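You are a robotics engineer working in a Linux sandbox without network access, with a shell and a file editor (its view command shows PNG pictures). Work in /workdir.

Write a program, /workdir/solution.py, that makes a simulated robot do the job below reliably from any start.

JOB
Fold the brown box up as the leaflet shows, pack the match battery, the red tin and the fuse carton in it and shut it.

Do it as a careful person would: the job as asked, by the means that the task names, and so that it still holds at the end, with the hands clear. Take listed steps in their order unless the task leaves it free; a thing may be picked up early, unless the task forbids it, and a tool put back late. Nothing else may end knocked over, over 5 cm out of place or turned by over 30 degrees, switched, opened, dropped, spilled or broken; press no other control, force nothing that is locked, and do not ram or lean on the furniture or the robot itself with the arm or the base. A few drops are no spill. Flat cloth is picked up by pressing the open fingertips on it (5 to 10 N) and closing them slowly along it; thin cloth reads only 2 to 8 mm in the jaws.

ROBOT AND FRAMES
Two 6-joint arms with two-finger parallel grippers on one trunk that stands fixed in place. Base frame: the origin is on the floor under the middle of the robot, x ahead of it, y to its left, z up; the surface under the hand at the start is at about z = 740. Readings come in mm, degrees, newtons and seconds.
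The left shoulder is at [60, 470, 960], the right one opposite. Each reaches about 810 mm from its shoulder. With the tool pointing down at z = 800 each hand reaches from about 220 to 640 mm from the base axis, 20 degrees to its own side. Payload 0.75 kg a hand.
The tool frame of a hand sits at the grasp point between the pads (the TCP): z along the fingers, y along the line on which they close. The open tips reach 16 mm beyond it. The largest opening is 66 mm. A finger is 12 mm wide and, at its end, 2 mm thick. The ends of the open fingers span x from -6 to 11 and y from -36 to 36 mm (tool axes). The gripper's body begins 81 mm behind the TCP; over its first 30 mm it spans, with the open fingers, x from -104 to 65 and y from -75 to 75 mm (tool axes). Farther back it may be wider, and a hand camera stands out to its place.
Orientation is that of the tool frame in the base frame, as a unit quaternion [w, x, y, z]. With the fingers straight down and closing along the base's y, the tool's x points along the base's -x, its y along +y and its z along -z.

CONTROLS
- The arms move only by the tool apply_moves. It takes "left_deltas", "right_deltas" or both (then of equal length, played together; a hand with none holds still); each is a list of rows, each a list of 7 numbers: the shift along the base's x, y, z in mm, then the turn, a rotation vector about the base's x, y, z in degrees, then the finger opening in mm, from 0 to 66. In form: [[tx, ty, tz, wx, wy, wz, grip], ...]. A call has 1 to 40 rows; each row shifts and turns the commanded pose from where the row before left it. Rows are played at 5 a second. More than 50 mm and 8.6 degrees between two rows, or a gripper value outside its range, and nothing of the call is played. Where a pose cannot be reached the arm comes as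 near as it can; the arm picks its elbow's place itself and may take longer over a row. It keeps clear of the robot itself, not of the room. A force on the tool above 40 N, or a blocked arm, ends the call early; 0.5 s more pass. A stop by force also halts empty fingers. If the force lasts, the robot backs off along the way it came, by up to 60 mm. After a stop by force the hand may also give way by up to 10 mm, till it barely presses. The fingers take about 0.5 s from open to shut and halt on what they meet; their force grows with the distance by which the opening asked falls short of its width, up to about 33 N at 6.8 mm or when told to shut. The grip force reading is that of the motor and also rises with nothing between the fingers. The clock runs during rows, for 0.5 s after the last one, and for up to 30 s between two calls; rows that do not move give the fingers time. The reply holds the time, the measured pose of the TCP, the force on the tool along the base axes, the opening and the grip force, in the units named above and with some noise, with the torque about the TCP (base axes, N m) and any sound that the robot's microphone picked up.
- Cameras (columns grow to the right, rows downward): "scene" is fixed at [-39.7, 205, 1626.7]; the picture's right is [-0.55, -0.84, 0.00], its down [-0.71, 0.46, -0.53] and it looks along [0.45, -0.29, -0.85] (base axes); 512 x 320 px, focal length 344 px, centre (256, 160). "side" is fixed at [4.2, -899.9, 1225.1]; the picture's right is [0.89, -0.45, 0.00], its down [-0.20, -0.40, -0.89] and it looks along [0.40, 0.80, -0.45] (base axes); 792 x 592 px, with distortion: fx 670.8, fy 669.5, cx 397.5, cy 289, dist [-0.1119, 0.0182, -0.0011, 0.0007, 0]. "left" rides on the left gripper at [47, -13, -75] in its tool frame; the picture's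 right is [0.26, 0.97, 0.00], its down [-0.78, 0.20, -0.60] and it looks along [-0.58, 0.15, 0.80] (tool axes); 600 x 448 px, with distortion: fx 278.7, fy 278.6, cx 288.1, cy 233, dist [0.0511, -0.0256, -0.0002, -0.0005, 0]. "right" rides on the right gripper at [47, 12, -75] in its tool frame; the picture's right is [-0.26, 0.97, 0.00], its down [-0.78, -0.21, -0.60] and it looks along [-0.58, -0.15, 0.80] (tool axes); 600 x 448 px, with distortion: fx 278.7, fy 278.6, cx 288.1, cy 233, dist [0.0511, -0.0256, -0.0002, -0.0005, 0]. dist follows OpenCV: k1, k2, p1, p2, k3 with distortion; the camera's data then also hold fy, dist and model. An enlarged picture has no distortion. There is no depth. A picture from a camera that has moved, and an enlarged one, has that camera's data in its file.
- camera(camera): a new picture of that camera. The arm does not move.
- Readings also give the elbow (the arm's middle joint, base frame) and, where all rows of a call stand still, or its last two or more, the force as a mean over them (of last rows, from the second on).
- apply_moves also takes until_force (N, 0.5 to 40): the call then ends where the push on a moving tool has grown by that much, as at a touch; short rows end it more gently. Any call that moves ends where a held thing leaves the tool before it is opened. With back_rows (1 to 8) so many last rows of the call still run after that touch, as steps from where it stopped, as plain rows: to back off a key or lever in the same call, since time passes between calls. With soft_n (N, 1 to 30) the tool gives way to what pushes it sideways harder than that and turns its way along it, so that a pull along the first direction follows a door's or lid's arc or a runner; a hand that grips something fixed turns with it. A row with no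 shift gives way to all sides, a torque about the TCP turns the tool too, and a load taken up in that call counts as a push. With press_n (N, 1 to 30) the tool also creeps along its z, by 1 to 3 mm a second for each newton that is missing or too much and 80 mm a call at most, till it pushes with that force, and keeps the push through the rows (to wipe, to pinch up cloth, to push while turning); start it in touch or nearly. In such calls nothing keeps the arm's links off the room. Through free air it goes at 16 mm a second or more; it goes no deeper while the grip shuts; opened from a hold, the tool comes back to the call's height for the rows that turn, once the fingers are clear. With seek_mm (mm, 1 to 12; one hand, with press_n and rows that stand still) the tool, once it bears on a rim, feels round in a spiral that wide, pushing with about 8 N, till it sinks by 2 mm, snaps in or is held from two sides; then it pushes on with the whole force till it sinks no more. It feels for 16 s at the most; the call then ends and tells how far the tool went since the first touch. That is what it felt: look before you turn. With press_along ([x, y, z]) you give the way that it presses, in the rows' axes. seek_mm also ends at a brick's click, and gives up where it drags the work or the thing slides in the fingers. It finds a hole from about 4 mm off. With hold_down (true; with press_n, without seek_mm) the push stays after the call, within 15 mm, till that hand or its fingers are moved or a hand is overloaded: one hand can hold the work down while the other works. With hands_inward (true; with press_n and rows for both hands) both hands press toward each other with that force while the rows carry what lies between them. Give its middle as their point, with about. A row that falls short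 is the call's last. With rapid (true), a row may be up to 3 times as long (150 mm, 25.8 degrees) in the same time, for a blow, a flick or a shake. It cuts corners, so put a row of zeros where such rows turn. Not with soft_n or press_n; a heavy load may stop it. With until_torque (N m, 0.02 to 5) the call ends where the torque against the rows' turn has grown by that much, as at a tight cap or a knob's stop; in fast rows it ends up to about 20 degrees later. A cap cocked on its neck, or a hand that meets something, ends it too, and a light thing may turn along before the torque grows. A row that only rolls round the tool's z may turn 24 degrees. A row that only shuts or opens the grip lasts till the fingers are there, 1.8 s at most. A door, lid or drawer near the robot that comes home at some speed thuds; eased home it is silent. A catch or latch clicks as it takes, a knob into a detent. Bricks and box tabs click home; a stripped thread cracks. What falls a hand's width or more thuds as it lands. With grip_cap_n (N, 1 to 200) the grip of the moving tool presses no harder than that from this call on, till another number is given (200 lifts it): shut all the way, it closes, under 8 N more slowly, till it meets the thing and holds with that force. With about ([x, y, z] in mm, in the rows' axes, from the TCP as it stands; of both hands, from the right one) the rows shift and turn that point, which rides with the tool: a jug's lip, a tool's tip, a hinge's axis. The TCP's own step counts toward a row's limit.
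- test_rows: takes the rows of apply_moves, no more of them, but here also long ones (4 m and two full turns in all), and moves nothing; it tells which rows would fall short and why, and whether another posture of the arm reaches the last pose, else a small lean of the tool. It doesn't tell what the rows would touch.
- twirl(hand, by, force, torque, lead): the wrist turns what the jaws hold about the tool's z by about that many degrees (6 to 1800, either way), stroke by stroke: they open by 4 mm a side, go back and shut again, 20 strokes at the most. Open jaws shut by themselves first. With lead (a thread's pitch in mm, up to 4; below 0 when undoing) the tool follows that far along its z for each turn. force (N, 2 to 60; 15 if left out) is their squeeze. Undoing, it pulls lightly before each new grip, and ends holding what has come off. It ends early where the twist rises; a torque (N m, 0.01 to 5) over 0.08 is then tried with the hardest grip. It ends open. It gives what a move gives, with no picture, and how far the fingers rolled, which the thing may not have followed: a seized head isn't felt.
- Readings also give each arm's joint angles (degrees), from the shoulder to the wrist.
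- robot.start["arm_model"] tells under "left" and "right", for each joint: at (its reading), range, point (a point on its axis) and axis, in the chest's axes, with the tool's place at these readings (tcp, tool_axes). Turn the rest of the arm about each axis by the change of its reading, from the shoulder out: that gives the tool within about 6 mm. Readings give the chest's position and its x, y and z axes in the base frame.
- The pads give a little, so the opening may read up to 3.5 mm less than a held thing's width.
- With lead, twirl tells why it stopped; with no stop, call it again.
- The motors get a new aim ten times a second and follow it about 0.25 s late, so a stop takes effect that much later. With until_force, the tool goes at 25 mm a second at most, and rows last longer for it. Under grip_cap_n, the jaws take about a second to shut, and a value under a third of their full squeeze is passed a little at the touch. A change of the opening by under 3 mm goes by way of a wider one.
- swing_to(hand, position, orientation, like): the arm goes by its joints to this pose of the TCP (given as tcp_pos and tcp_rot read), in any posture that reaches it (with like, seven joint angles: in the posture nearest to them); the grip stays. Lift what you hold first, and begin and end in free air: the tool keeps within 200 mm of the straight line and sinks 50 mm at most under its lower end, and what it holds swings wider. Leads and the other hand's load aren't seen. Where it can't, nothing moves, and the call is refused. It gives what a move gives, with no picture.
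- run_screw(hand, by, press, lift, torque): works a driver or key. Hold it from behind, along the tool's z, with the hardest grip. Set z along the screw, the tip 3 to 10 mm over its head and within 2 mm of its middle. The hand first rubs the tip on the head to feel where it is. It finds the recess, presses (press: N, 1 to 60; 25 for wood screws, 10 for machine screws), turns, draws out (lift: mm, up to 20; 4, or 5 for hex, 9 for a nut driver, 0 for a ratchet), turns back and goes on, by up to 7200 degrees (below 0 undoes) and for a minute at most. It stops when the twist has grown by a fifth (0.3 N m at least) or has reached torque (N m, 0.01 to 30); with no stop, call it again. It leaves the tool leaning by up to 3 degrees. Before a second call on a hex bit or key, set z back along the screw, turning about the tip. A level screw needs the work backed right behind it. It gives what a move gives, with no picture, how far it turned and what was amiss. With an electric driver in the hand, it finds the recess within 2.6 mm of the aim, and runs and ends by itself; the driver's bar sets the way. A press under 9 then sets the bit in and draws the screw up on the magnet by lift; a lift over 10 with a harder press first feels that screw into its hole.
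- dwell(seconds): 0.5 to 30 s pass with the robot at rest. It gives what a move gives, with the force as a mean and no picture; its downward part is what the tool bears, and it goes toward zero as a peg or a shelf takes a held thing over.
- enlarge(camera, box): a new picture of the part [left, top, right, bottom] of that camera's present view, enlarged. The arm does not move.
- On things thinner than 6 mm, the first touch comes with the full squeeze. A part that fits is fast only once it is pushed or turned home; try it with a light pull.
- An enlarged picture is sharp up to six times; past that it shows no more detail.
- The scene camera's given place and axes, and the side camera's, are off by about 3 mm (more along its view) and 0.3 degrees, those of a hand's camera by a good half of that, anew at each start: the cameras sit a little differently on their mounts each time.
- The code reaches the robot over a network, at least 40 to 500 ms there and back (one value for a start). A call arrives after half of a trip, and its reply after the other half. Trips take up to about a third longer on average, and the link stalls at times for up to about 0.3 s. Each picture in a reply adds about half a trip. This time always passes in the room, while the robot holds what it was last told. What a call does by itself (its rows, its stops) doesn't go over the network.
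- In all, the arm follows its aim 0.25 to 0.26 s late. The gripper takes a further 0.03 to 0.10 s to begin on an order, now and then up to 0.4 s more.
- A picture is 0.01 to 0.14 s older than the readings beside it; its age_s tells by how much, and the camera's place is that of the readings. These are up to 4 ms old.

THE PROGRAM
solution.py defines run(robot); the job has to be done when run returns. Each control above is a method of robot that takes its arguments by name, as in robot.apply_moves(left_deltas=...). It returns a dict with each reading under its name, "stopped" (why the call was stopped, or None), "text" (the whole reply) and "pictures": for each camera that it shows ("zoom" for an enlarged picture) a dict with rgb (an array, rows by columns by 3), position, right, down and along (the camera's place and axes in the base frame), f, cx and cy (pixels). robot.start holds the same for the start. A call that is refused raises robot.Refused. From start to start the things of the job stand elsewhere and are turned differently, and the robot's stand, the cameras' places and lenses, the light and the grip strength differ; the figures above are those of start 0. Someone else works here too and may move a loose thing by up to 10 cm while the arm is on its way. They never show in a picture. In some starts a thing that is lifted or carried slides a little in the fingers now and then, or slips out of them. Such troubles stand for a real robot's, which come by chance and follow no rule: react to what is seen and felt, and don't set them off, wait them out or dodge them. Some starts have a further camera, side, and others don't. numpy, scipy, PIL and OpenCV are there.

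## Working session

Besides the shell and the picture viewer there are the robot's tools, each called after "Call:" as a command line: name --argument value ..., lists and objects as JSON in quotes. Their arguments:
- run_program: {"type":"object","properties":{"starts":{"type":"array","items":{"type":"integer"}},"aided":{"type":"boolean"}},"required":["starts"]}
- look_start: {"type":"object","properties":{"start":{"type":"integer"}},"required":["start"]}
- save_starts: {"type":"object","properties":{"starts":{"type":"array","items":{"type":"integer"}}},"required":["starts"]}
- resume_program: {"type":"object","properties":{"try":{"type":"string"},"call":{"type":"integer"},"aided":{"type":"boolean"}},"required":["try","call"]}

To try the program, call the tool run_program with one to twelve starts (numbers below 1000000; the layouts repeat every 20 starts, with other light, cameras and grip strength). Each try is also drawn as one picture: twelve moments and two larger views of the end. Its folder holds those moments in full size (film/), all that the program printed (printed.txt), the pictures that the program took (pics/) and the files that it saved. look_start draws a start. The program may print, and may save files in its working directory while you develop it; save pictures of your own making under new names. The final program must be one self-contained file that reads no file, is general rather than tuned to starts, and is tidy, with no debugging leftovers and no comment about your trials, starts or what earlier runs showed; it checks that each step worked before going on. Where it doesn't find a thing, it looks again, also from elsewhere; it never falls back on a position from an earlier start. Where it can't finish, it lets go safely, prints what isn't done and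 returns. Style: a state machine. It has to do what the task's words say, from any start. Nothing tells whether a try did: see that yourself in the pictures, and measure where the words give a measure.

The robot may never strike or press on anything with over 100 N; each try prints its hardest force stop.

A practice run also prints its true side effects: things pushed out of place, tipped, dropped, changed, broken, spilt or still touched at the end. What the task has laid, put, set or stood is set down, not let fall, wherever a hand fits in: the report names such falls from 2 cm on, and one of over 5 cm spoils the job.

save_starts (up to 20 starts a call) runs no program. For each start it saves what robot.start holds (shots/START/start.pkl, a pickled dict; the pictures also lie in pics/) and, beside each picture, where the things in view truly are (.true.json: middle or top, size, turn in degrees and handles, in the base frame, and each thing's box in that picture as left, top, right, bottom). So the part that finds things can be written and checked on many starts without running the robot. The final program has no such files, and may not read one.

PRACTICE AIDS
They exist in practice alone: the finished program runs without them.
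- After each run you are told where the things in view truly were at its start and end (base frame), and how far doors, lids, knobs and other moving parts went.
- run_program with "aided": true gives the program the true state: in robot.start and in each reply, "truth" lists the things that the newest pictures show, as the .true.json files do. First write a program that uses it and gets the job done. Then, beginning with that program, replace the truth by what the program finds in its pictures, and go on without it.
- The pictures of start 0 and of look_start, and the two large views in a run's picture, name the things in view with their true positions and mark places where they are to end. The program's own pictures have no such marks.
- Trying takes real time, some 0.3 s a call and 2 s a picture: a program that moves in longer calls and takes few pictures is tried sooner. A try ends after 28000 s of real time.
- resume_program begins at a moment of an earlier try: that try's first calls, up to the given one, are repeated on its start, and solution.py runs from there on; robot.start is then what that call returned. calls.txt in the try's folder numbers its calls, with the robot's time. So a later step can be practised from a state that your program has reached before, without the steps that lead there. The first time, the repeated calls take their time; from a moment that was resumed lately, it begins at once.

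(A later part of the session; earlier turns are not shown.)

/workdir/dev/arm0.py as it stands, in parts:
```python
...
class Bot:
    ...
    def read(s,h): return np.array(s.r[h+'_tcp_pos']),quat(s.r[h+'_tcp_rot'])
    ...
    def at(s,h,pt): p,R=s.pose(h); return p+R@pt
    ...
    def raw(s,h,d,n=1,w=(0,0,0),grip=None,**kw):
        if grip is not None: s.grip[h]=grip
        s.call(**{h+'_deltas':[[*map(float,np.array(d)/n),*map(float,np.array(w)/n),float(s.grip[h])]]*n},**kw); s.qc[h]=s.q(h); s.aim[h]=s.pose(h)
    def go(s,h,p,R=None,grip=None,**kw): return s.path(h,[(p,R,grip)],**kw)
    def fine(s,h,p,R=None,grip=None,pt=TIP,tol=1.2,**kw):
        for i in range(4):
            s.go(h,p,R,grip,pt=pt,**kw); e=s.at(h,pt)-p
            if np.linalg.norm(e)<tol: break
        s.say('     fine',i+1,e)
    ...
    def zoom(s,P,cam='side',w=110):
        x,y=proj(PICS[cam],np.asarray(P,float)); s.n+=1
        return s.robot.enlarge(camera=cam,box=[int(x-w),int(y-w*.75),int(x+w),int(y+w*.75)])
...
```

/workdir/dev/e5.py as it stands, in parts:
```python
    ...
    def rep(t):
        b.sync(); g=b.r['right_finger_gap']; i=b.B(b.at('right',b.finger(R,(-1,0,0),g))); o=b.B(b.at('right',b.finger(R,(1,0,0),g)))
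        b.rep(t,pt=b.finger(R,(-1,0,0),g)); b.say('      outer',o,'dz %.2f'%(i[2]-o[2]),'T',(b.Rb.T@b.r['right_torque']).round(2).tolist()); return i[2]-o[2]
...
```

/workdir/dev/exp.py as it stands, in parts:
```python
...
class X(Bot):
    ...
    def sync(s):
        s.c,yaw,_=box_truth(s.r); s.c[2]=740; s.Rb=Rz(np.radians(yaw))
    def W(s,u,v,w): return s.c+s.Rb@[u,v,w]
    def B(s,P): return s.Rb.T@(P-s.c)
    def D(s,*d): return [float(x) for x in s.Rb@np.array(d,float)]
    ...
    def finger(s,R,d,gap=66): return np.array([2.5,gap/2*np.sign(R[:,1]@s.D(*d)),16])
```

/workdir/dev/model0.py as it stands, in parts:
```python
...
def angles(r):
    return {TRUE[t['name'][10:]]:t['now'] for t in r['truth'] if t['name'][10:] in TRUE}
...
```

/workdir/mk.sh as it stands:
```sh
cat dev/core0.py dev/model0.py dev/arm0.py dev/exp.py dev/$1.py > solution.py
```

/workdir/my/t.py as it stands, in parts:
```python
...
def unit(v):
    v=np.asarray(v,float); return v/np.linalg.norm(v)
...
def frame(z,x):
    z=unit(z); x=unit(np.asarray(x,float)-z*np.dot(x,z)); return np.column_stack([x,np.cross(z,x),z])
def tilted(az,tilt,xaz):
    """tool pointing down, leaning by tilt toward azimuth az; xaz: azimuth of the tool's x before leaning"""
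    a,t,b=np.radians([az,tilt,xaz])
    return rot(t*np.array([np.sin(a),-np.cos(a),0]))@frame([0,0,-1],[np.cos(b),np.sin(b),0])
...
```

```bash
cd /workdir && cat dev/arm0.py dev/exp.py dev/e5.py sheet.py
```

```text
JOINTS=[0,1,3,4,5,6]
def Rz(a): c,s=np.cos(a),np.sin(a); return np.array([[c,-s,0],[s,c,0],[0,0,1]])
def Ry(a): c,s=np.cos(a),np.sin(a); return np.array([[c,0,s],[0,1,0],[-s,0,c]])
RANGE=np.array([[-175,175],[-104,70],[2,178],[-175,175],[-105,126],[-175,175.]])
class Arm:
    def __init__(s,name):
        s.name=name; s.sg=1 if name=='right' else -1; s.sh=np.array([60,-470.*s.sg,960]); s.off=np.zeros(6)
    def chain(s,q):
        a=np.radians(q); R1=Rz(s.sg*a[0]); e=s.sh+R1@Ry(a[1])@[59.55,0,300]; R3=R1@Ry(a[1]+a[2]); w=e+R3[:,2]*300
        R=R3@Rz(s.sg*a[3])@Ry(a[4])@Rz(s.sg*a[5]); return w+200*R[:,2],R,e,w
    def fk(s,q): return s.chain(q)[:2]
    def ik(s,p,R,near=None):
        d=p-200*R[:,2]-s.sh; a1=np.arctan2(d[1],d[0]); r=np.hypot(d[0],d[1]); D=np.linalg.norm(d); U=np.hypot(59.55,300); k=np.arctan2(59.55,300)
        c=(D*D-U*U-300**2)/(2*U*300)
        if c>1: return None
        b=np.arccos(max(c,-1)); a2=np.arctan2(r,d[2])-np.arctan2(300*np.sin(b),U+300*np.cos(b))-k; a3=b+k
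        M=(Rz(a1)@Ry(a2+a3)).T@R
        a5=np.arccos(np.clip(M[2,2],-1,1)); a4=np.arctan2(M[1,2],M[0,2]); a6=np.arctan2(M[2,1],-M[2,0])
        q=np.degrees([s.sg*a1,a2,a3,s.sg*a4,a5,s.sg*a6])
        if near is not None:
            q2=q*[1,1,1,1,-1,1]+[0,0,0,180,0,180]
            for x in(q,q2): x[[3,5]]=near[[3,5]]+(x[[3,5]]-near[[3,5]]+180)%360-180
            if abs(q2-near).sum()<abs(q-near).sum(): q=q2
        return q
TIP=np.array([2.5,0,16.])
SLACK=np.array([.13,.65,.42,.2,.25,.23])
class Bot:
    def __init__(s,robot,offs=None):
        s.robot=robot; s.r=robot.start; s.log=[]; s.arm={h:Arm(h) for h in('left','right')}; s.out=open('dbg.txt','w')
        for h in offs or {}: s.arm[h].off=np.array(offs[h])
        s.qc={h:s.q(h) for h in s.arm}; s.dir={h:np.zeros(6) for h in s.arm}; s.grip={h:min(66,s.r[h+'_finger_gap']) for h in s.arm}
        s.aim={h:s.pose(h) for h in s.arm}; s.n=0
    def say(s,*a): print(*a,file=s.out,flush=True)
    def read(s,h): return np.array(s.r[h+'_tcp_pos']),quat(s.r[h+'_tcp_rot'])
    def q(s,h):
        q0=np.array(s.r[h+'_joint angles'])[JOINTS]; return q0
    def pose(s,h):
        A=s.arm[h]; q=s.q(h); p0,R0=A.fk(q); p1,R1=A.fk(q+A.off); p,R=s.read(h); return p+p1-p0,R1@R0.T@R
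    def at(s,h,pt): p,R=s.pose(h); return p+R@pt
    def force(s,h): return np.array(s.r[h+'_force'])
    def rows(s,h,way,pt,step,dstep,free,comp):
        A=s.arm[h]; p0,R0=s.pose(h) if free else s.aim[h]; q=A.ik(p0,R0,s.q(h)+A.off)
        if q is None: q=s.q(h)+A.off
        p0=p0+R0@pt; rows=[]; lead=s.qc[h]-(q-A.off); cp,cR=A.fk(s.qc[h]); run=np.zeros(6)
        for w in way:
            p,R=np.asarray(w[0],float),(s.aim[h][1] if w[1] is None else w[1])
            if len(w)>2 and w[2] is not None: s.grip[h]=w[2]
            v=rotvec(R@R0.T); n=int(max(1,np.ceil(np.linalg.norm(p-p0)/step),np.ceil(np.degrees(np.linalg.norm(v))/dstep)))
            for i in range(1,n+1):
                Ri=rot(v*i/n)@R0; pi=p0+(p-p0)*i/n-Ri@pt; qn=A.ik(pi,Ri,q)
                assert qn is not None,('reach',h,pi)
                d=qn-q; q=qn; run=np.where(run*d<0,d,run+d)
                if comp: lead=np.clip(lead+d*8,-np.maximum(SLACK,-lead),np.maximum(SLACK,lead))
                if np.any(q-A.off<RANGE[:,0]) or np.any(q-A.off>RANGE[:,1]): s.say('RANGE',h,q)
                s.qc[h]=q-A.off+lead
                np_,nR=A.fk(s.qc[h]); dp=np_-cp; dw=np.degrees(rotvec(nR@cR.T)); k=int(max(1,np.ceil(np.linalg.norm(dp)/49),np.ceil(np.linalg.norm(dw)/8.5))); rows+=[[*map(float,dp/k),*map(float,dw/k),float(s.grip[h])]]*k; cp,cR=np_,nR
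            p0,R0=p,R; s.aim[h]=(p0-R0@pt,R0)
        s.dir[h]=np.where(abs(run)>3*SLACK,np.sign(run),0); return rows
    def path(s,h,way,pt=TIP,step=30,dstep=6,free=True,comp=True,**kw):
        rows=s.rows(h,way,np.asarray(pt,float),step,dstep,free,comp)
        for i in range(0,len(rows),40):
            s.call(**{h+'_deltas':rows[i:i+40]},**kw)
            if s.r['stopped']: break
        A=s.arm[h]; q=A.ik(*s.read(h),s.q(h)); q=s.q(h) if q is None else q
        if s.r['stopped'] or 'press_n' in kw: s.qc[h]=q; s.aim[h]=s.pose(h)
        elif free: s.qc[h]=np.where(s.dir[h]!=0,q+SLACK*s.dir[h],np.clip(s.qc[h],q-SLACK,q+SLACK))
        return s.r
    def call(s,**kw):
        s.r=s.robot.apply_moves(**kw); s.n+=1
        extra=[l for l in s.r['text'].split('\n') if not l.startswith(('left_','right_','chest','clock','left joints','right joints'))]
        if extra: s.say('   >>',' | '.join(extra))
    def raw(s,h,d,n=1,w=(0,0,0),grip=None,**kw):
        if grip is not None: s.grip[h]=grip
        s.call(**{h+'_deltas':[[*map(float,np.array(d)/n),*map(float,np.array(w)/n),float(s.grip[h])]]*n},**kw); s.qc[h]=s.q(h); s.aim[h]=s.pose(h)
    def go(s,h,p,R=None,grip=None,**kw): return s.path(h,[(p,R,grip)],**kw)
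    def fine(s,h,p,R=None,grip=None,pt=TIP,tol=1.2,**kw):
        for i in range(4):
            s.go(h,p,R,grip,pt=pt,**kw); e=s.at(h,pt)-p
            if np.linalg.norm(e)<tol: break
        s.say('     fine',i+1,e)
    def shot(s,cam):
        r=s.robot.camera(camera=cam); s.n+=1; s.log.append(dict(cam=cam,reading={k:v for k,v in s.r.items() if k not in('pictures','text')},reply=r)); return r
    def zoom(s,P,cam='side',w=110):
        x,y=proj(PICS[cam],np.asarray(P,float)); s.n+=1
        return s.robot.enlarge(camera=cam,box=[int(x-w),int(y-w*.75),int(x+w),int(y+w*.75)])
    def save(s): pickle.dump(dict(start=s.robot.start,log=s.log),open('log.pkl','wb'))
ALLOFFS={15:dict(right=[-0.1,0.26,0.07,0.8,-0.28,-4.22],left=[-0.98,-0.03,-0.54,1.35,2.42,2.3]),18:dict(right=[2.33,-0.4,1.36,-3.08,-4.39,1.56],left=[0.64,0.54,-0.61,-2.61,0.58,-1.19])}
class X(Bot):
    def __init__(s,robot,start):
        global PICS
        PICS=pickle.load(open(f'/workdir/shots/{start}/start.pkl','rb'))['pictures']
        Bot.__init__(s,robot,ALLOFFS[start]); s.sync()
    def sync(s):
        s.c,yaw,_=box_truth(s.r); s.c[2]=740; s.Rb=Rz(np.radians(yaw))
    def W(s,u,v,w): return s.c+s.Rb@[u,v,w]
    def B(s,P): return s.Rb.T@(P-s.c)
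    def D(s,*d): return [float(x) for x in s.Rb@np.array(d,float)]
    def rep(s,tag,h='right',pt=TIP):
        a=angles(s.r); t=box_truth(s.r); s.say(s.n,tag,s.B(s.at(h,pt)),'F',s.Rb.T@s.force(h),'gap',s.r[h+'_finger_gap'],s.r[h+'_gripper_force'],' '.join(f'{k}:{v}' for k,v in a.items() if abs(v)>.5),'|',*t)
    def finger(s,R,d,gap=66): return np.array([2.5,gap/2*np.sign(R[:,1]@s.D(*d)),16])
def run(robot):
    b=X(robot,15); W=b.W; DN=[0,0,-1]
    b.go('left',[300,400,1000],tilted(0,0,180)); b.sync()
    R=b.Rb@tilted(180,6,90); FI=b.finger(R,(-1,0,0)); FO=b.finger(R,(1,0,0))
    def rep(t):
        b.sync(); g=b.r['right_finger_gap']; i=b.B(b.at('right',b.finger(R,(-1,0,0),g))); o=b.B(b.at('right',b.finger(R,(1,0,0),g)))
        b.rep(t,pt=b.finger(R,(-1,0,0),g)); b.say('      outer',o,'dz %.2f'%(i[2]-o[2]),'T',(b.Rb.T@b.r['right_torque']).round(2).tolist()); return i[2]-o[2]
    b.go('right',W(160,-40,100),R,pt=FO); b.fine('right',W(160,-40,6),pt=FO)
    b.go('right',W(160,-40,-2.5),pt=FO); rep('down')
    b.go('right',W(147,-40,-2.5),pt=FO); rep('seat')
    def roll(a,n=2,f=25):
        g=b.r['right_finger_gap']; ab=b.pose('right')[1]@b.finger(R,(-1,0,0),g)
        b.raw('right',[0,0,0],n,w=b.D(0,-a,0),about=[float(x) for x in ab],press_n=f,press_along=DN)
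    roll(2,8); dz=rep('press')
    for i in range(8):
        if dz<2.4: break
        roll(1.2); dz=rep('level')
    b.raw('right',[0,0,0],8,grip=0,grip_cap_n=16,press_n=28,press_along=DN); 
    rep('close'); b.zoom(W(130,-40,20),w=60)
    for i in range(8):
        roll(4,3,28); rep('roll')
        if i in(1,4): b.zoom(W(130,-40,20),w=60)
        if b.r['right_finger_gap']<10: break
    b.zoom(W(130,-40,20),w=60)
    b.raw('right',[0,0,0],5,grip=66); rep('open')
    b.raw('right',[0,0,70],4); rep('up')
import sys,glob,cv2,numpy as np,os
cv2.imwrite("my/a.png",np.zeros((8,8,3),"u1"))
run=sorted(glob.glob('runs/*'),key=os.path.getmtime)[-1] if sys.argv[1]=='last' else 'runs/'+sys.argv[1]
pats=sys.argv[2].split(','); cols=int(sys.argv[3]) if len(sys.argv)>3 else 3; w=int(sys.argv[4]) if len(sys.argv)>4 else 500
f=sorted(set(x for p in pats for x in glob.glob(f'{run}/pics/*{p}*.png')))
if len(sys.argv)>5: f=eval('f['+sys.argv[5]+']')
ims=[]
for x in f:
    i=cv2.resize(cv2.imread(x),(w,int(w*.745)),interpolation=cv2.INTER_AREA); cv2.putText(i,os.path.basename(x)[:-4],(4,14),0,.5,(255,0,0),1); ims.append(i)
while len(ims)%cols: ims.append(0*ims[0])
cv2.imwrite('my/a.png',np.vstack([np.hstack(ims[i:i+cols]) for i in range(0,len(ims),cols)]))
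```

View /workdir/start0/pics/000_side.png

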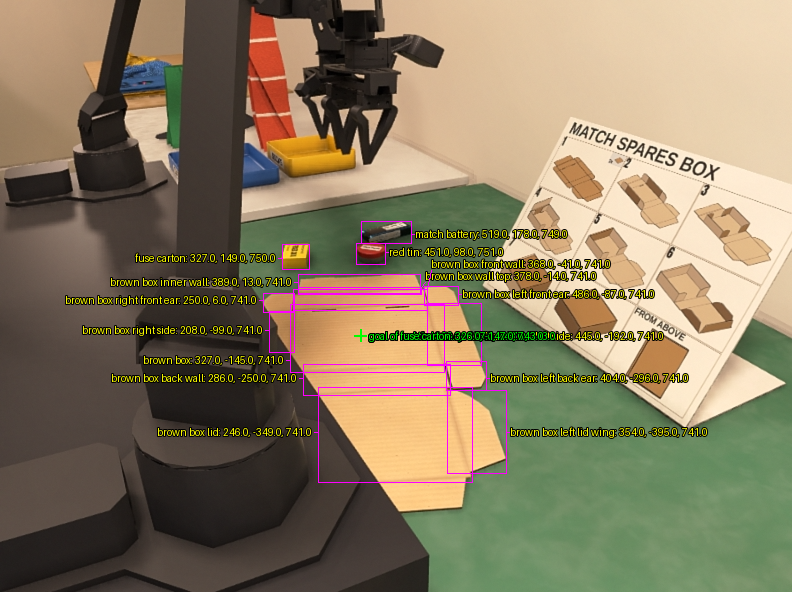

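```bash
cd /workdir && ls runs my pics; cat dev/e3.py dev/e4.py; python3 -c "
import pickle,json
s=pickle.load(open('shots/15/start.pkl','rb'))
print(s.keys())
import glob
print(open(glob.glob('shots/15/pics/*side*.true.json')[0]).read()[:5000])
"
```

```text
my:
a.png
cal.py
cal2.py
cal_004_start15.pkl
cal_004_start18.pkl
geo.py
leaf.png
outl.py
rect.png
rect.py
scenes_a.png
scenes_b.png
stiff.py
stiff2.py
stiff3.py
t.py
top.py

pics:

runs:
002_start0
003_start0
004_start15
004_start18
004_start9
005_start15
006_start15
007_start15
008_start15
009_start15
010_start15
011_start15
def run(robot):
    b=Bot(robot); log=[]; rng=np.random.default_rng(0)
    b.go('left',[300,330,1000],tilted(0,0,180))
    for h in('right',):
      A=b.arm[h]
      def goq(q,tag,n=1):
        p,R=A.fk(q); r=b.go(h,p,R,pt=np.zeros(3))
        log.append((tag,q.copy(),b.q(h),r[h+'_force'],r[h+'_torque'],r['stopped']))
      for k,(p,R) in enumerate([([330,-250,850],tilted(0,0,180)),([450,-60,850],tilted(180,10,90)),([330,-60,850],tilted(50,35,230))]):
        q0=A.ik(np.array(p,float),R); goq(q0,'to')
        for j in range(6):
            for d in(3,2.5,2,1.5,1,0,-3,-2.5,-2,-1.5,-1,0):
                q=q0.copy();q[j]+=d; goq(q,f'{k}j{j}')
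      for i in range(50):
        p=np.array([rng.uniform(280,450),rng.uniform(-350,-80),rng.uniform(820,900)]); R=tilted(rng.uniform(-30,120),rng.uniform(0,30),rng.uniform(130,250))
        q=A.ik(p,R)
        if q is not None: goq(q,'rand')
      for x,y in((430,-420),(520,-130)):
        R=tilted(0,0,180); b.grip[h]=0
        goq(A.ik(np.array([x,y,850.]),R),'to')
        for z in[790,775,*range(770,735,-3),*range(737,790,4)]:
            goq(A.ik(np.array([x,y,float(z)]),R),'press')
            if log[-1][3][2]>28: b.say('big')
        goq(A.ik(np.array([x,y,850.]),R),'to')
    pickle.dump(log,open('id.pkl','wb'))
def run(robot):
    b=X(robot,15); W=b.W; DN=[0,0,-1]
    b.go('right',[350,-330,950])
    b.go('left',W(-10,-20,120),b.Rb@tilted(-70,25,110),66); b.fine('left',W(-10,-20,10))
    b.raw('left',[0,0,0],10,press_n=20,press_along=DN,hold_down=True); b.rep('L hold','left'); b.sync()
    for tilt in(55,25):
        R=b.Rb@tilted(90,tilt,180); F=b.finger(R,(0,-1,0))
        b.go('right',W(0,-360,100),R,66,pt=F); b.fine('right',W(0,-358,8),pt=F)
        b.raw('right',[0,0,0],8,press_n=4,press_along=DN); b.rep('R touch',pt=F)
        for i in range(4):
            b.raw('right',b.D(0,8,0),5,press_n=4,press_along=DN); b.rep('wedge',pt=F)
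        b.zoom(W(0,-320,20),w=60)
        for i in range(3):
            b.raw('right',b.D(0,2,7),3); b.rep('up',pt=F)
        b.zoom(W(0,-320,20),w=60)
        b.go('right',W(0,-380,40),pt=F); b.rep('off',pt=F); b.go('right',W(0,-380,100),pt=F); b.sync()
    b.go('left',W(-10,-20,100)); b.go('left',[300,250,950],tilted(0,0,180)); b.sync()
    # pinch-up of the far wall
    R=b.Rb@tilted(180,2,90); FI=b.finger(R,(-1,0,0)); FO=b.finger(R,(1,0,0))
    b.go('right',W(93,-40,100),R,pt=FI); b.fine('right',W(93,-40,8),pt=FI)
    b.raw('right',[0,0,0],12,press_n=22,press_along=DN); b.rep('press',pt=FI); b.rep('outer',pt=FO)
    b.raw('right',[0,0,0],8,grip=0,grip_cap_n=12,press_n=22,press_along=DN); b.rep('close',pt=FI)
    b.zoom(W(130,-40,20),w=80)
    for i in range(6):
        g=b.r['right_finger_gap']; FI=b.finger(R,(-1,0,0),g); ab=b.pose('right')[1]@FI
        b.raw('right',[0,0,0],4,w=b.D(0,-5,0),about=[float(x) for x in ab],press_n=22,press_along=DN); b.rep('roll',pt=FI)
        if i==2: b.zoom(W(130,-40,20),w=80)
    b.zoom(W(130,-40,20),w=80)
    b.raw('right',[0,0,0],5,grip=66); b.rep('open')
    b.raw('right',[0,0,70],4); b.rep('up')
dict_keys(['stopped', 'text', 'clock', 'left_tcp_pos', 'left_tcp_rot', 'left_force', 'left_torque', 'left_finger_gap', 'left_gripper_force', 'left_joint angles', 'left_elbow', 'right_tcp_pos', 'right_tcp_rot', 'right_force', 'right_torque', 'right_finger_gap', 'right_gripper_force', 'right_joint angles', 'right_elbow', 'chest position', 'chest axes', 'pictures', 'arm_model'])
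{"time_s": 0.0, "things": [{"name": "brown box", "centre": [316.0, -6.0, 741.0], "size": [203.0, 173.0, 3.0], "yaw": 174.0, "tilt": 0, "foot_top_z": [740.0, 743.0], "box": [340, 291, 533, 375]}, {"name": "match battery", "centre": [346.0, 224.0, 749.0], "size": [34.0, 96.0, 19.0], "yaw": -81.0, "tilt": 0, "foot_top_z": [740.0, 759.0], "box": [304, 391, 400, 429]}, {"name": "brown box inside", "top": [316.0, -8.0, 743.0], "size": [176.0, 136.0], "yaw": 174.0}, {"name": "red tin", "centre": [516.0, 372.0, 751.0], "size": [50.0, 50.0, 22.0], "yaw": 127.0, "tilt": 0, "foot_top_z": [740.0, 761.0], "box": [102, 431, 159, 480]}, {"name": "fuse carton", "centre": [517.0, 255.0, 750.0], "size": [62.0, 42.0, 21.0], "yaw": 170.0, "tilt": 0, "foot_top_z": [740.0, 761.0], "box": [162, 371, 231, 420]}, {"name": "brown box right side", "centre": [189.0, 7.0, 741.0], "moves": "turns", "axis": [0.1, 0.99, 0.0], "pivot": [215.0, 4.0, 741.0], "now": 0.0, "shut_open": [90.0, 0.0], "box": [495, 316, 536, 376]}, {"name": "brown box front wall", "centre": [327.0, 106.0, 741.0], "moves": "turns", "axis": [0.99, -0.1, 0.0], "pivot": [324.0, 80.0, 741.0], "now": -0.0, "shut_open": [90.0, 0.0], "box": [318, 340, 494, 396]}, {"name": "brown box back wall", "centre": [304.0, -118.0, 741.0], "moves": "turns", "axis": [-0.99, 0.1, 0.0], "pivot": [307.0, -92.0, 741.0], "now": -0.0, "shut_open": [90.0, 0.0], "box": [398, 278, 542, 315]}, {"name": "brown box wall top", "centre": [330.0, 134.0, 741.0], "moves": "turns", "axis": [0.99, -0.1, 0.0], "pivot": [330.0, 131.0, 741.0], "now": -0.0, "shut_open": [90.0, 0.0], "box": [319, 358, 478, 397]}, {"name": "brown box right front ear", "centre": [201.0, 119.0, 741.0], "handles": [[207.0, 141.0, 741.0]], "moves": "turns", "axis": [0.99, -0.1, 0.0], "pivot": [197.0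, 90.0, 741.0], "now": -0.0, "shut_open": [90.0, 0.0], "box": [481, 372, 514, 404]}, {"name": "brown box right back ear", "centre": [178.0, -104.0, 741.0], "handles": [[180.0, -127.0, 741.0]], "moves": "turns", "axis": [-0.99, 0.1, 0.0], "pivot": [180.0, -76.0, 741.0], "now": 0.0, "shut_open": [90.0, 0.0]}, {"name": "brown box left side", "centre": [442.0, -19.0, 741.0], "moves": "turns", "axis": [-0.1, -0.99, 0.0], "pivot": [417.0, -16.0, 741.0], "now": 0.0, "shut_open": [90.0, 0.0], "box": [306, 286, 396, 340]}, {"name": "brown box inner wall", "centre": [333.0, 163.0, 741.0], "handles": [[334.0, 180.0, 741.0]], "moves": "turns", "axis": [0.99, -0.1, 0.0], "pivot": [330.0, 138.0, 741.0], "now": -0.0, "shut_open": [90.0, 0.0], "box": [300, 361, 476, 421]}, {"name": "brown box left front ear", "centre": [453.0, 93.0, 741.0], "handles": [[446.0, 117.0, 741.0]], "moves": "turns", "axis": [0.99, -0.1, 0.0], "pivot": [451.0, 64.0, 741.0], "now": -0.0, "shut_open": [90.0, 0.0], "box": [290, 332, 339, 361]}, {"name": "brown box left back ear", "centre": [431.0, -130.0, 741.0], "handles": [[419.0, -151.0, 741.0]], "moves": "turns", "axis": [-0.99, 0.1, 0.0], "pivot": [434.0, -102.0, 741.0], "now": 0.0, "shut_open": [90.0, 0.0], "box": [366, 274, 410, 292]}, {"name": "brown box lid", "centre": [294.0, -224.0, 741.0], "moves": "turns", "axis": [-0.99, 0.1, 0.0], "pivot": [302.0, -143.0, 741.0], "now": 0.0, "shut_open": [90.0, 0.0], "box": [413, 246, 557, 300]}]}
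```

```bash
cd /workdir && cat > dev/e6.py <<'EOF'
def run(robot):
    b=X(robot,15); W=b.W; DN=[0,0,-1]
    R=b.Rb@tilted(180,25,90); 
    b.go('right',W(190,-60,200),b.Rb@tilted(180,25,135),30); F=b.finger(R,(1,0,0),30)
    b.go('right',W(190,0,100),R,pt=F)
    b.go('left',W(-30,60,130),b.Rb@tilted(0,4,90),66); b.go('left',W(-30,0,100),b.Rb@tilted(0,4,0)); b.fine('left',W(-30,0,10))
    b.raw('left',[0,0,0],10,press_n=28,press_along=DN,hold_down=True); b.rep('L hold','left'); b.sync()
    b.fine('right',W(160,0,6),pt=F)
    b.go('right',W(160,0,-3),pt=F); b.rep('down',pt=F)
    b.go('right',W(145,0,-3),pt=F); b.rep('seat',pt=F)
    b.raw('right',[0,0,0],8,press_n=18,press_along=b.D(-1,0,-.25)); b.rep('push',pt=F)
    b.zoom(W(100,0,40),w=110)
    for i in range(12):
        t=np.radians(angles(b.r)['side+']+3); c,s=np.cos(t),np.sin(t)
        b.raw('right',b.D(-5*s,0,5*c),4,press_n=18,press_along=b.D(-c,0,-s)); b.rep('lift',pt=F)
        if angles(b.r)['side+']>40: break
    b.zoom(W(100,0,40),w=110)
    b.raw('right',b.D(25,0,15),3); b.rep('off',pt=F)
    b.zoom(W(100,0,40),w=110)
EOF
sh mk.sh e6
```

```text
(no output)
```

Call:
run_program --starts '[15]' --aided true

```text
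start 15: the program crashed; ended at 0 s after 0 calls; force stops 0; side effects: none; picture: runs/012_start15/film.png
truly, at the start (base frame, mm): brown box middle [316.0, -6.0, 741.0], turned 174.0 degrees; match battery middle [346.0, 224.0, 749.0], turned -81.0 degrees; brown box inside top [316.0, -8.0, 743.0], turned 174.0 degrees; red tin middle [516.0, 372.0, 751.0], turned 127.0 degrees; fuse carton middle [517.0, 255.0, 750.0], turned 170.0 degrees; brown box right side middle [189.0, 7.0, 741.0], turned to 0.0 degrees (shut 90.0, open 0.0); brown box front wall middle [327.0, 106.0, 741.0], turned to -0.0 degrees (shut 90.0, open 0.0); brown box back wall middle [304.0, -118.0, 741.0], turned to -0.0 degrees (shut 90.0, open 0.0); brown box wall top middle [330.0, 134.0, 741.0], turned to -0.0 degrees (shut 90.0, open 0.0); brown box right front ear middle [201.0, 119.0, 741.0], turned to -0.0 degrees (shut 90.0, open 0.0); brown box right back ear middle [178.0, -104.0, 741.0], turned to 0.0 degrees (shut 90.0, open 0.0); brown box left side middle [442.0, -19.0, 741.0], turned to 0.0 degrees (shut 90.0, open 0.0); brown box inner wall middle [333.0, 163.0, 741.0], turned to -0.0 degrees (shut 90.0, open 0.0); brown box left front ear middle [453.0, 93.0, 741.0], turned to -0.0 degrees (shut 90.0, open 0.0); brown box left back ear middle [431.0, -130.0, 741.0], turned to 0.0 degrees (shut 90.0, open 0.0); brown box lid middle [294.0, -224.0, 741.0], turned to 0.0 degrees (shut 90.0, open 0.0)
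truly, at the end (base frame, mm): brown box middle [316.0, -6.0, 741.0], turned 174.0 degrees; match battery middle [346.0, 224.0, 749.0], turned -81.0 degrees; brown box inside top [316.0, -8.0, 743.0], turned 174.0 degrees; red tin middle [516.0, 372.0, 751.0], turned 127.0 degrees; fuse carton middle [517.0, 255.0, 750.0], turned 170.0 degrees; brown box right side middle [189.0, 7.0, 741.0], turned to 0.0 degrees (shut 90.0, open 0.0); brown box front wall middle [327.0, 106.0, 741.0], turned to -0.0 degrees (shut 90.0, open 0.0); brown box back wall middle [304.0, -118.0, 741.0], turned to -0.0 degrees (shut 90.0, open 0.0); brown box wall top middle [330.0, 134.0, 741.0], turned to -0.0 degrees (shut 90.0, open 0.0); brown box right front ear middle [201.0, 119.0, 741.0], turned to -0.0 degrees (shut 90.0, open 0.0); brown box right back ear middle [178.0, -104.0, 741.0], turned to 0.0 degrees (shut 90.0, open 0.0); brown box left side middle [442.0, -19.0, 741.0], turned to 0.0 degrees (shut 90.0, open 0.0); brown box inner wall middle [333.0, 163.0, 741.0], turned to -0.0 degrees (shut 90.0, open 0.0); brown box left front ear middle [453.0, 93.0, 741.0], turned to -0.0 degrees (shut 90.0, open 0.0); brown box left back ear middle [431.0, -130.0, 741.0], turned to 0.0 degrees (shut 90.0, open 0.0); brown box lid middle [294.0, -224.0, 741.0], turned to 0.0 degrees (shut 90.0, open 0.0)
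truly, parts that move: brown box right side turns from 90 (shut) to 0 (open) degrees: 0 at the start, 0 to 0 on the way, 0 at the end; brown box front wall turns from 90 (shut) to 0 (open) degrees: -0 at the start, -0 to -0 on the way, -0 at the end; brown box back wall turns from 90 (shut) to 0 (open) degrees: -0 at the start, -0 to -0 on the way, -0 at the end; brown box wall top turns from 90 (shut) to 0 (open) degrees: -0 at the start, -0 to -0 on the way, -0 at the end; brown box right front ear turns from 90 (shut) to 0 (open) degrees: -0 at the start, -0 to -0 on the way, -0 at the end; brown box right back ear turns from 90 (shut) to 0 (open) degrees: 0 at the start, 0 to 0 on the way, 0 at the end; brown box left side turns from 90 (shut) to 0 (open) degrees: 0 at the start, 0 to 0 on the way, 0 at the end; brown box inner wall turns from 90 (shut) to 0 (open) degrees: -0 at the start, -0 to -0 on the way, -0 at the end
Traceback (most recent call last):
  File "solution.py", line 166, in run
    b.go('right',W(190,-60,200),b.Rb@tilted(180,25,135),30); F=b.finger(R,(1,0,0),30)
    ~~~~^^^^^^^^^^^^^^^^^^^^^^^^^^^^^^^^^^^^^^^^^^^^^^^^^^^
  File "solution.py", line 137, in go
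    def go(s,h,p,R=None,grip=None,**kw): return s.path(h,[(p,R,grip)],**kw)
                                                ~~~~~~^^^^^^^^^^^^^^^^^^^^^
  File "solution.py", line 122, in path
    rows=s.rows(h,way,np.asarray(pt,float),step,dstep,free,comp)
  File "solution.py", line 113, in rows
    assert qn is not None,('reach',h,pi)
           ^^^^^^^^^^^^^^
AssertionError: ('reach', 'right', array([397. , -40.4, 947.4]))
```

```bash
cd /workdir && cat $(ls -dt runs/*|head -1)/dbg.txt; python3 sheet.py last zoom 3 500
```

```text
Traceback (most recent call last):
  File "/workdir/sheet.py", line 11, in <module>
    cv2.imwrite('my/a.png',np.vstack([np.hstack(ims[i:i+cols]) for i in range(0,len(ims),cols)]))
                           ~~~~~~~~~^^^^^^^^^^^^^^^^^^^^^^^^^^^^^^^^^^^^^^^^^^^^^^^^^^^^^^^^^^^^
ValueError: need at least one array to concatenate
```

View /workdir/my/a.png

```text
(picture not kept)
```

```bash
cd /workdir && cat >> dev/exp.py <<'EOF'
def edge_tool(n,t,lean,cam_low=True):
    """n: outward horizontal direction; t: fingers point inward by t; lean: signed sideways lean toward cross(z,n)"""
    n=unit(n); t,s=np.radians([t,lean]); Z=np.array([0,0,1.]); e=np.cross(Z,n)
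    z0=-Z*np.cos(t)-n*np.sin(t); z=z0*np.cos(s)+e*np.sin(s); up=e*np.cos(s)-z0*np.sin(s)
    return frame(z,up*(np.sign(lean) or 1)*(-1 if cam_low else 1))
EOF
cat > dev/e6.py <<'EOF'
def run(robot):
    b=X(robot,15); W=b.W; DN=[0,0,-1]
    R=b.Rb@edge_tool((1,0,0),18,35); F=b.finger(R,(1,0,0),30)+[6,0,0]
    b.go('right',W(160,-40,120),R,30,pt=F)
    b.go('left',W(-30,60,130),b.Rb@tilted(-90,4,130),66); b.go('left',W(-30,0,100),b.Rb@tilted(0,4,30)); b.fine('left',W(-30,0,10))
    b.raw('left',[0,0,0],10,press_n=28,press_along=DN,hold_down=True); b.rep('L hold','left'); b.sync()
    b.fine('right',W(160,0,6),pt=F)
    b.go('right',W(160,0,-3),pt=F); b.rep('down',pt=F)
    b.go('right',W(145,0,-3),pt=F); b.rep('seat',pt=F)
    b.raw('right',[0,0,0],8,press_n=18,press_along=b.D(-1,0,-.25)); b.rep('push',pt=F)
    b.zoom(W(100,0,40),w=110)
    for i in range(12):
        t=np.radians(angles(b.r)['side+']+3); c,s=np.cos(t),np.sin(t)
        b.raw('right',b.D(-5*s,0,5*c),4,press_n=18,press_along=b.D(-c,0,-s)); b.rep('lift',pt=F)
        if angles(b.r)['side+']>40: break
    b.zoom(W(100,0,40),w=110)
    b.raw('right',b.D(25,0,15),3); b.rep('off',pt=F)
    b.zoom(W(100,0,40),w=110)
EOF
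sh mk.sh e6
```

```text
(no output)
```

Call:
run_program --starts '[15]' --aided true

```text
start 15: the program ran to its end; ended at 36 s after 31 calls; force stops 0; side effects: spares box is still touched; picture: runs/013_start15/film.png
truly, at the start (base frame, mm): brown box middle [316.0, -6.0, 741.0], turned 174.0 degrees; match battery middle [346.0, 224.0, 749.0], turned -81.0 degrees; brown box inside top [316.0, -8.0, 743.0], turned 174.0 degrees; red tin middle [516.0, 372.0, 751.0], turned 127.0 degrees; fuse carton middle [517.0, 255.0, 750.0], turned 170.0 degrees; brown box right side middle [189.0, 7.0, 741.0], turned to 0.0 degrees (shut 90.0, open 0.0); brown box front wall middle [327.0, 106.0, 741.0], turned to -0.0 degrees (shut 90.0, open 0.0); brown box back wall middle [304.0, -118.0, 741.0], turned to -0.0 degrees (shut 90.0, open 0.0); brown box wall top middle [330.0, 134.0, 741.0], turned to -0.0 degrees (shut 90.0, open 0.0); brown box right front ear middle [201.0, 119.0, 741.0], turned to -0.0 degrees (shut 90.0, open 0.0); brown box right back ear middle [178.0, -104.0, 741.0], turned to 0.0 degrees (shut 90.0, open 0.0); brown box left side middle [442.0, -19.0, 741.0], turned to 0.0 degrees (shut 90.0, open 0.0); brown box inner wall middle [333.0, 163.0, 741.0], turned to -0.0 degrees (shut 90.0, open 0.0); brown box left front ear middle [453.0, 93.0, 741.0], turned to -0.0 degrees (shut 90.0, open 0.0); brown box left back ear middle [431.0, -130.0, 741.0], turned to 0.0 degrees (shut 90.0, open 0.0); brown box lid middle [294.0, -224.0, 741.0], turned to 0.0 degrees (shut 90.0, open 0.0)
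truly, at the end (base frame, mm): brown box middle [318.0, -12.0, 741.0], turned 174.0 degrees; match battery middle [346.0, 224.0, 749.0], turned -81.0 degrees; brown box inside top [318.0, -13.0, 743.0], turned 174.0 degrees; red tin middle [516.0, 372.0, 751.0], turned 127.0 degrees; fuse carton middle [517.0, 255.0, 750.0], turned 170.0 degrees; brown box right side middle [192.0, 1.0, 742.0], turned to 0.1 degrees (shut 90.0, open 0.0); brown box back wall middle [307.0, -123.0, 741.0], turned to 0.0 degrees (shut 90.0, open 0.0); brown box front wall middle [330.0, 100.0, 741.0], turned to 0.0 degrees (shut 90.0, open 0.0); brown box right back ear middle [181.0, -110.0, 742.0], turned to 0.0 degrees (shut 90.0, open 0.0); brown box wall top middle [333.0, 129.0, 742.0], turned to -0.0 degrees (shut 90.0, open 0.0); brown box right front ear middle [203.0, 113.0, 742.0], turned to 0.0 degrees (shut 90.0, open 0.0); brown box left side middle [445.0, -25.0, 742.0], turned to 0.0 degrees (shut 90.0, open 0.0); brown box inner wall middle [335.0, 157.0, 742.0], turned to -0.0 degrees (shut 90.0, open 0.0); brown box left back ear middle [433.0, -136.0, 742.0], turned to 0.1 degrees (shut 90.0, open 0.0); brown box left front ear middle [456.0, 87.0, 742.0], turned to 0.0 degrees (shut 90.0, open 0.0); brown box lid middle [296.0, -230.0, 742.0], turned to -0.0 degrees (shut 90.0, open 0.0)
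truly, parts that move: brown box right side turns from 90 (shut) to 0 (open) degrees: 0 at the start, 0 to 0.1 on the way, 0.1 at the end; brown box front wall turns from 90 (shut) to 0 (open) degrees: -0 at the start, -0 to -0 on the way, 0 at the end; brown box back wall turns from 90 (shut) to 0 (open) degrees: -0 at the start, -0 to -0 on the way, 0 at the end; brown box wall top turns from 90 (shut) to 0 (open) degrees: -0 at the start, -0 to -0 on the way, -0 at the end; brown box right front ear turns from 90 (shut) to 0 (open) degrees: -0 at the start, -0 to -0 on the way, 0 at the end; brown box right back ear turns from 90 (shut) to 0 (open) degrees: 0 at the start, 0 to 0 on the way, 0 at the end; brown box left side turns from 90 (shut) to 0 (open) degrees: 0 at the start, 0 to 0 on the way, 0 at the end; brown box inner wall turns from 90 (shut) to 0 (open) degrees: -0 at the start, -0 to -0 on the way, -0 at the end
```

```bash
cd /workdir && cat $(ls -dt runs/*|head -1)/dbg.txt; python3 sheet.py last zoom 3 500
```

```text
     fine 4 [ 0.5  0.4 -1.2]
   >> left hand out of reach, approached as far as the arm can: row 5 (row 5: the arm would meet the robot's body; short by 0.0 mm and 0.0 degrees)
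8 L hold [-26.3  -5.6   5.3] F [-3.8  5.1 22. ] gap 66.1 0.6  | [317.  -8. 741.] -6.0 0
   >> stops so far: 1 | stopped in row 1 (left hand): the arm was blocked (hand on something outside); the commanded pose is now the measured one
   >> stops so far: 2 | stopped in row 1 (left hand): the arm was blocked (hand on something outside); the commanded pose is now the measured one
   >> stops so far: 3 | stopped in row 1 (left hand): the arm was blocked (hand on something outside); the commanded pose is now the measured one
   >> stops so far: 4 | stopped in row 1 (left hand): the arm was blocked (hand on something outside); the commanded pose is now the measured one
     fine 4 [ -6.3 -39.9 111.5]
   >> stops so far: 5 | stopped in row 1 (left hand): the arm was blocked (hand on something outside); the commanded pose is now the measured one
13 down [157.9 -40.3 117.6] F [-0.3 -1.4 -0.4] gap 30.0 0.0  | [318. -10. 741.] -6.0 0
   >> stops so far: 6 | stopped in row 1 (left hand): the arm was blocked (hand on something outside); the commanded pose is now the measured one
14 seat [157.9 -40.3 117.6] F [-1.3 -1.1  0.1] gap 30.0 0.0  | [318. -10. 741.] -6.0 0
   >> stops so far: 6
15 push [112.1 -42.2  97.7] F [ 8.7  6.4 -2.1] gap 30.0 0.1  | [318. -11. 741.] -6.0 0
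   >> stops so far: 6
17 lift [ 88.4 -41.5 103.1] F [ 6.9  6.9 -2.4] gap 30.0 0.1  | [318. -11. 741.] -6.0 0
   >> stops so far: 6
18 lift [ 63.7 -41.5 108.2] F [ 6.7  6.9 -2.3] gap 30.0 0.0  | [318. -11. 741.] -6.0 0
   >> stops so far: 6
19 lift [ 39.9 -42.  112.5] F [ 5.3  6.2 -2.5] gap 30.0 0.1  | [318. -11. 741.] -6.0 0
   >> stops so far: 6
20 lift [ 15.8 -41.4 116.4] F [ 6.8  6.7 -3.2] gap 30.0 0.0  | [318. -11. 741.] -6.0 0
   >> right hand out of reach, approached as far as the arm can: row 2 (row 2: the arm would meet the robot's body; short by 1.0 mm and 0.0 degrees) | stops so far: 6
21 lift [  8.  -41.  118.1] F [ 5.8  6.9 -3.6] gap 30.0 0.2  | [318. -11. 741.] -6.0 0
   >> right hand out of reach, approached as far as the arm can: row 1 (row 1: the arm would meet the robot's body; short by 1.0 mm and 0.0 degrees) | stops so far: 6
22 lift [  7.7 -41.6 118.4] F [ 6.9  6.4 -2.9] gap 30.2 0.2  | [318. -11. 741.] -6.0 0
   >> right hand out of reach, approached as far as the arm can: row 1 (row 1: the arm would meet the robot's body; short by 1.0 mm and 0.0 degrees) | stops so far: 6
23 lift [  7.6 -41.6 118.5] F [ 6.4  6.7 -2.8] gap 30.2 0.3  | [318. -11. 741.] -6.0 0
   >> right hand out of reach, approached as far as the arm can: row 1 (row 1: the arm would meet the robot's body; short by 1.0 mm and 0.0 degrees) | stops so far: 6
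24 lift [  7.5 -41.7 118.5] F [ 5.9  6.6 -3.2] gap 30.2 0.9  | [318. -11. 741.] -6.0 0
   >> right hand out of reach, approached as far as the arm can: row 1 (row 1: the arm would meet the robot's body; short by 1.0 mm and 0.0 degrees) | stops so far: 6
25 lift [  7.5 -41.7 118.6] F [ 5.1  4.9 -2.4] gap 30.2 0.4  | [318. -11. 741.] -6.0 0
   >> right hand out of reach, approached as far as the arm can: row 1 (row 1: the arm would meet the robot's body; short by 1.0 mm and 0.0 degrees) | stops so far: 6
26 lift [  7.4 -41.8 118.7] F [ 4.8  5.1 -3.7] gap 30.2 0.5  | [318. -11. 741.] -6.0 0
   >> right hand out of reach, approached as far as the arm can: row 1 (row 1: the arm would meet the robot's body; short by 1.0 mm and 0.0 degrees) | stops so far: 6
27 lift [  7.5 -41.9 118.7] F [ 5.4  5.6 -3.2] gap 30.2 0.4  | [318. -12. 741.] -6.0 0
   >> right hand out of reach, approached as far as the arm can: row 1 (row 1: the arm would meet the robot's body; short by 1.0 mm and 0.0 degrees) | stops so far: 6
28 lift [  7.5 -41.9 118.8] F [ 4.9  5.6 -2.7] gap 30.2 0.7  | [318. -12. 741.] -6.0 0
   >> stops so far: 6
30 off [ 28.7 -42.3 138.1] F [-3.7 -3.9 -0.9] gap 29.8 0.0  | [318. -12. 741.] -6.0 0
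```

View /workdir/my/a.png

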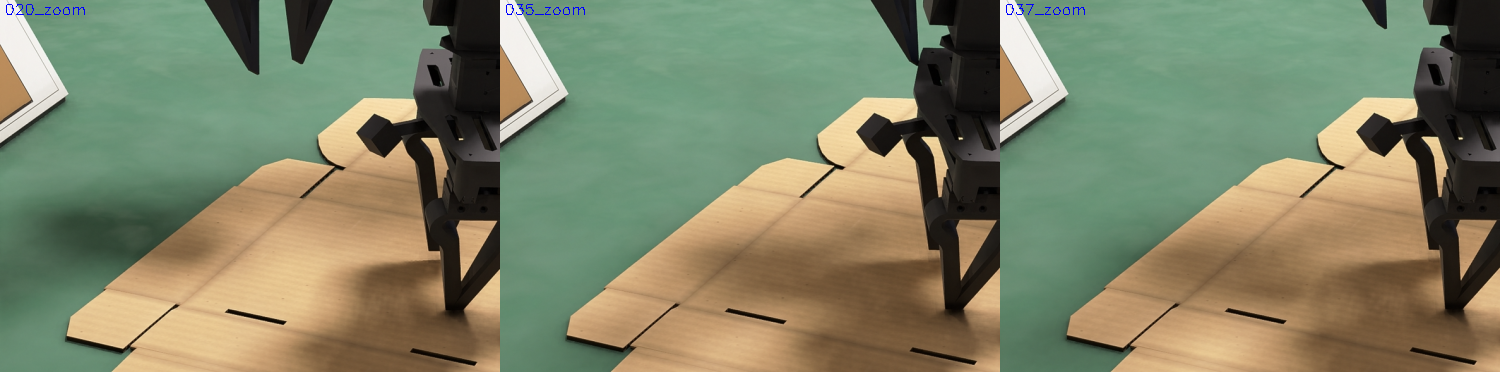

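```bash
cd /workdir && cat > dev/e6.py <<'EOF'
def run(robot):
    b=X(robot,15); W=b.W; DN=[0,0,-1]
    R=b.Rb@edge_tool((1,0,0),18,35); F=b.finger(R,(1,0,0),30)+[6,0,0]
    b.go('right',W(160,-40,120),R,30,pt=F); b.go('right',W(170,0,30),pt=F)
    b.go('left',W(0,60,130),b.Rb@tilted(-90,4,130),66); b.go('left',W(0,0,100),b.Rb@tilted(-90,4,90)); b.fine('left',W(0,0,10))
    b.raw('left',[0,0,0],10,press_n=20,press_along=DN,hold_down=True); b.rep('L hold','left'); b.sync()
    b.fine('right',W(160,0,6),pt=F)
    if b.r['stopped']: return
    b.go('right',W(160,0,-3),pt=F); b.rep('down',pt=F)
    b.go('right',W(145,0,-3),pt=F); b.rep('seat',pt=F)
    b.raw('right',[0,0,0],8,press_n=16,press_along=b.D(-1,0,-.25)); b.rep('push',pt=F)
    b.zoom(W(100,0,40),w=110)
    for i in range(12):
        t=np.radians(angles(b.r)['side+']+3); c,s=np.cos(t),np.sin(t)
        b.raw('right',b.D(-5*s,0,5*c),4,press_n=16,press_along=b.D(-c,0,-s)); b.rep('lift',pt=F)
        if angles(b.r)['side+']>40 or b.B(b.at('right',F))[0]<130: break
    b.zoom(W(100,0,40),w=110)
    b.raw('right',b.D(25,0,15),3); b.rep('off',pt=F)
    b.zoom(W(100,0,40),w=110)
EOF
sh mk.sh e6
```

```text
(no output)
```

Call:
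run_program --starts '[15]' --aided true

```text
start 15: the program ran to its end; ended at 36 s after 30 calls; force stops 0; side effects: spares box is still touched; picture: runs/014_start15/film.png
truly, at the start (base frame, mm): brown box middle [316.0, -6.0, 741.0], turned 174.0 degrees; match battery middle [346.0, 224.0, 749.0], turned -81.0 degrees; brown box inside top [316.0, -8.0, 743.0], turned 174.0 degrees; red tin middle [516.0, 372.0, 751.0], turned 127.0 degrees; fuse carton middle [517.0, 255.0, 750.0], turned 170.0 degrees; brown box right side middle [189.0, 7.0, 741.0], turned to 0.0 degrees (shut 90.0, open 0.0); brown box front wall middle [327.0, 106.0, 741.0], turned to -0.0 degrees (shut 90.0, open 0.0); brown box back wall middle [304.0, -118.0, 741.0], turned to -0.0 degrees (shut 90.0, open 0.0); brown box wall top middle [330.0, 134.0, 741.0], turned to -0.0 degrees (shut 90.0, open 0.0); brown box right front ear middle [201.0, 119.0, 741.0], turned to -0.0 degrees (shut 90.0, open 0.0); brown box right back ear middle [178.0, -104.0, 741.0], turned to 0.0 degrees (shut 90.0, open 0.0); brown box left side middle [442.0, -19.0, 741.0], turned to 0.0 degrees (shut 90.0, open 0.0); brown box inner wall middle [333.0, 163.0, 741.0], turned to -0.0 degrees (shut 90.0, open 0.0); brown box left front ear middle [453.0, 93.0, 741.0], turned to -0.0 degrees (shut 90.0, open 0.0); brown box left back ear middle [431.0, -130.0, 741.0], turned to 0.0 degrees (shut 90.0, open 0.0); brown box lid middle [294.0, -224.0, 741.0], turned to 0.0 degrees (shut 90.0, open 0.0)
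truly, at the end (base frame, mm): brown box middle [302.0, -22.0, 741.0], turned 169.0 degrees; match battery middle [346.0, 224.0, 749.0], turned -81.0 degrees; brown box inside top [302.0, -24.0, 743.0], turned 169.0 degrees; red tin middle [516.0, 372.0, 751.0], turned 127.0 degrees; fuse carton middle [517.0, 255.0, 750.0], turned 170.0 degrees; brown box left side middle [427.0, -46.0, 744.0], turned to 5.0 degrees (shut 90.0, open 0.0); brown box left front ear middle [448.0, 64.0, 744.0], turned to 0.0 degrees (shut 90.0, open 0.0); brown box back wall middle [281.0, -132.0, 741.0], turned to 0.0 degrees (shut 90.0, open 0.0); brown box front wall middle [324.0, 88.0, 741.0], turned to 0.0 degrees (shut 90.0, open 0.0); brown box right side middle [178.0, 2.0, 742.0], turned to 0.1 degrees (shut 90.0, open 0.0); brown box wall top middle [329.0, 116.0, 741.0], turned to -0.0 degrees (shut 90.0, open 0.0); brown box left back ear middle [406.0, -156.0, 744.0], turned to 0.1 degrees (shut 90.0, open 0.0); brown box inner wall middle [335.0, 144.0, 742.0], turned to -0.0 degrees (shut 90.0, open 0.0); brown box right front ear middle [199.0, 112.0, 742.0], turned to 0.0 degrees (shut 90.0, open 0.0); brown box lid middle [261.0, -238.0, 741.0], turned to -0.0 degrees (shut 90.0, open 0.0); brown box left lid wing middle [375.0, -263.0, 742.0], turned to 0.0 degrees (shut 90.0, open 0.0)
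truly, parts that move: brown box right side turns from 90 (shut) to 0 (open) degrees: 0 at the start, 0 to 0.1 on the way, 0.1 at the end; brown box front wall turns from 90 (shut) to 0 (open) degrees: -0 at the start, -0 to -0 on the way, 0 at the end; brown box back wall turns from 90 (shut) to 0 (open) degrees: -0 at the start, -0 to -0 on the way, 0 at the end; brown box wall top turns from 90 (shut) to 0 (open) degrees: -0 at the start, -0 to -0 on the way, -0 at the end; brown box right front ear turns from 90 (shut) to 0 (open) degrees: -0 at the start, -0 to -0 on the way, 0 at the end; brown box right back ear turns from 90 (shut) to 0 (open) degrees: 0 at the start, 0 to 0.1 on the way, 0.1 at the end; brown box left side turns from 90 (shut) to 0 (open) degrees: 0 at the start, 0 to 20.1 on the way, 5 at the end; brown box inner wall turns from 90 (shut) to 0 (open) degrees: -0 at the start, -0 to -0 on the way, -0 at the end
```

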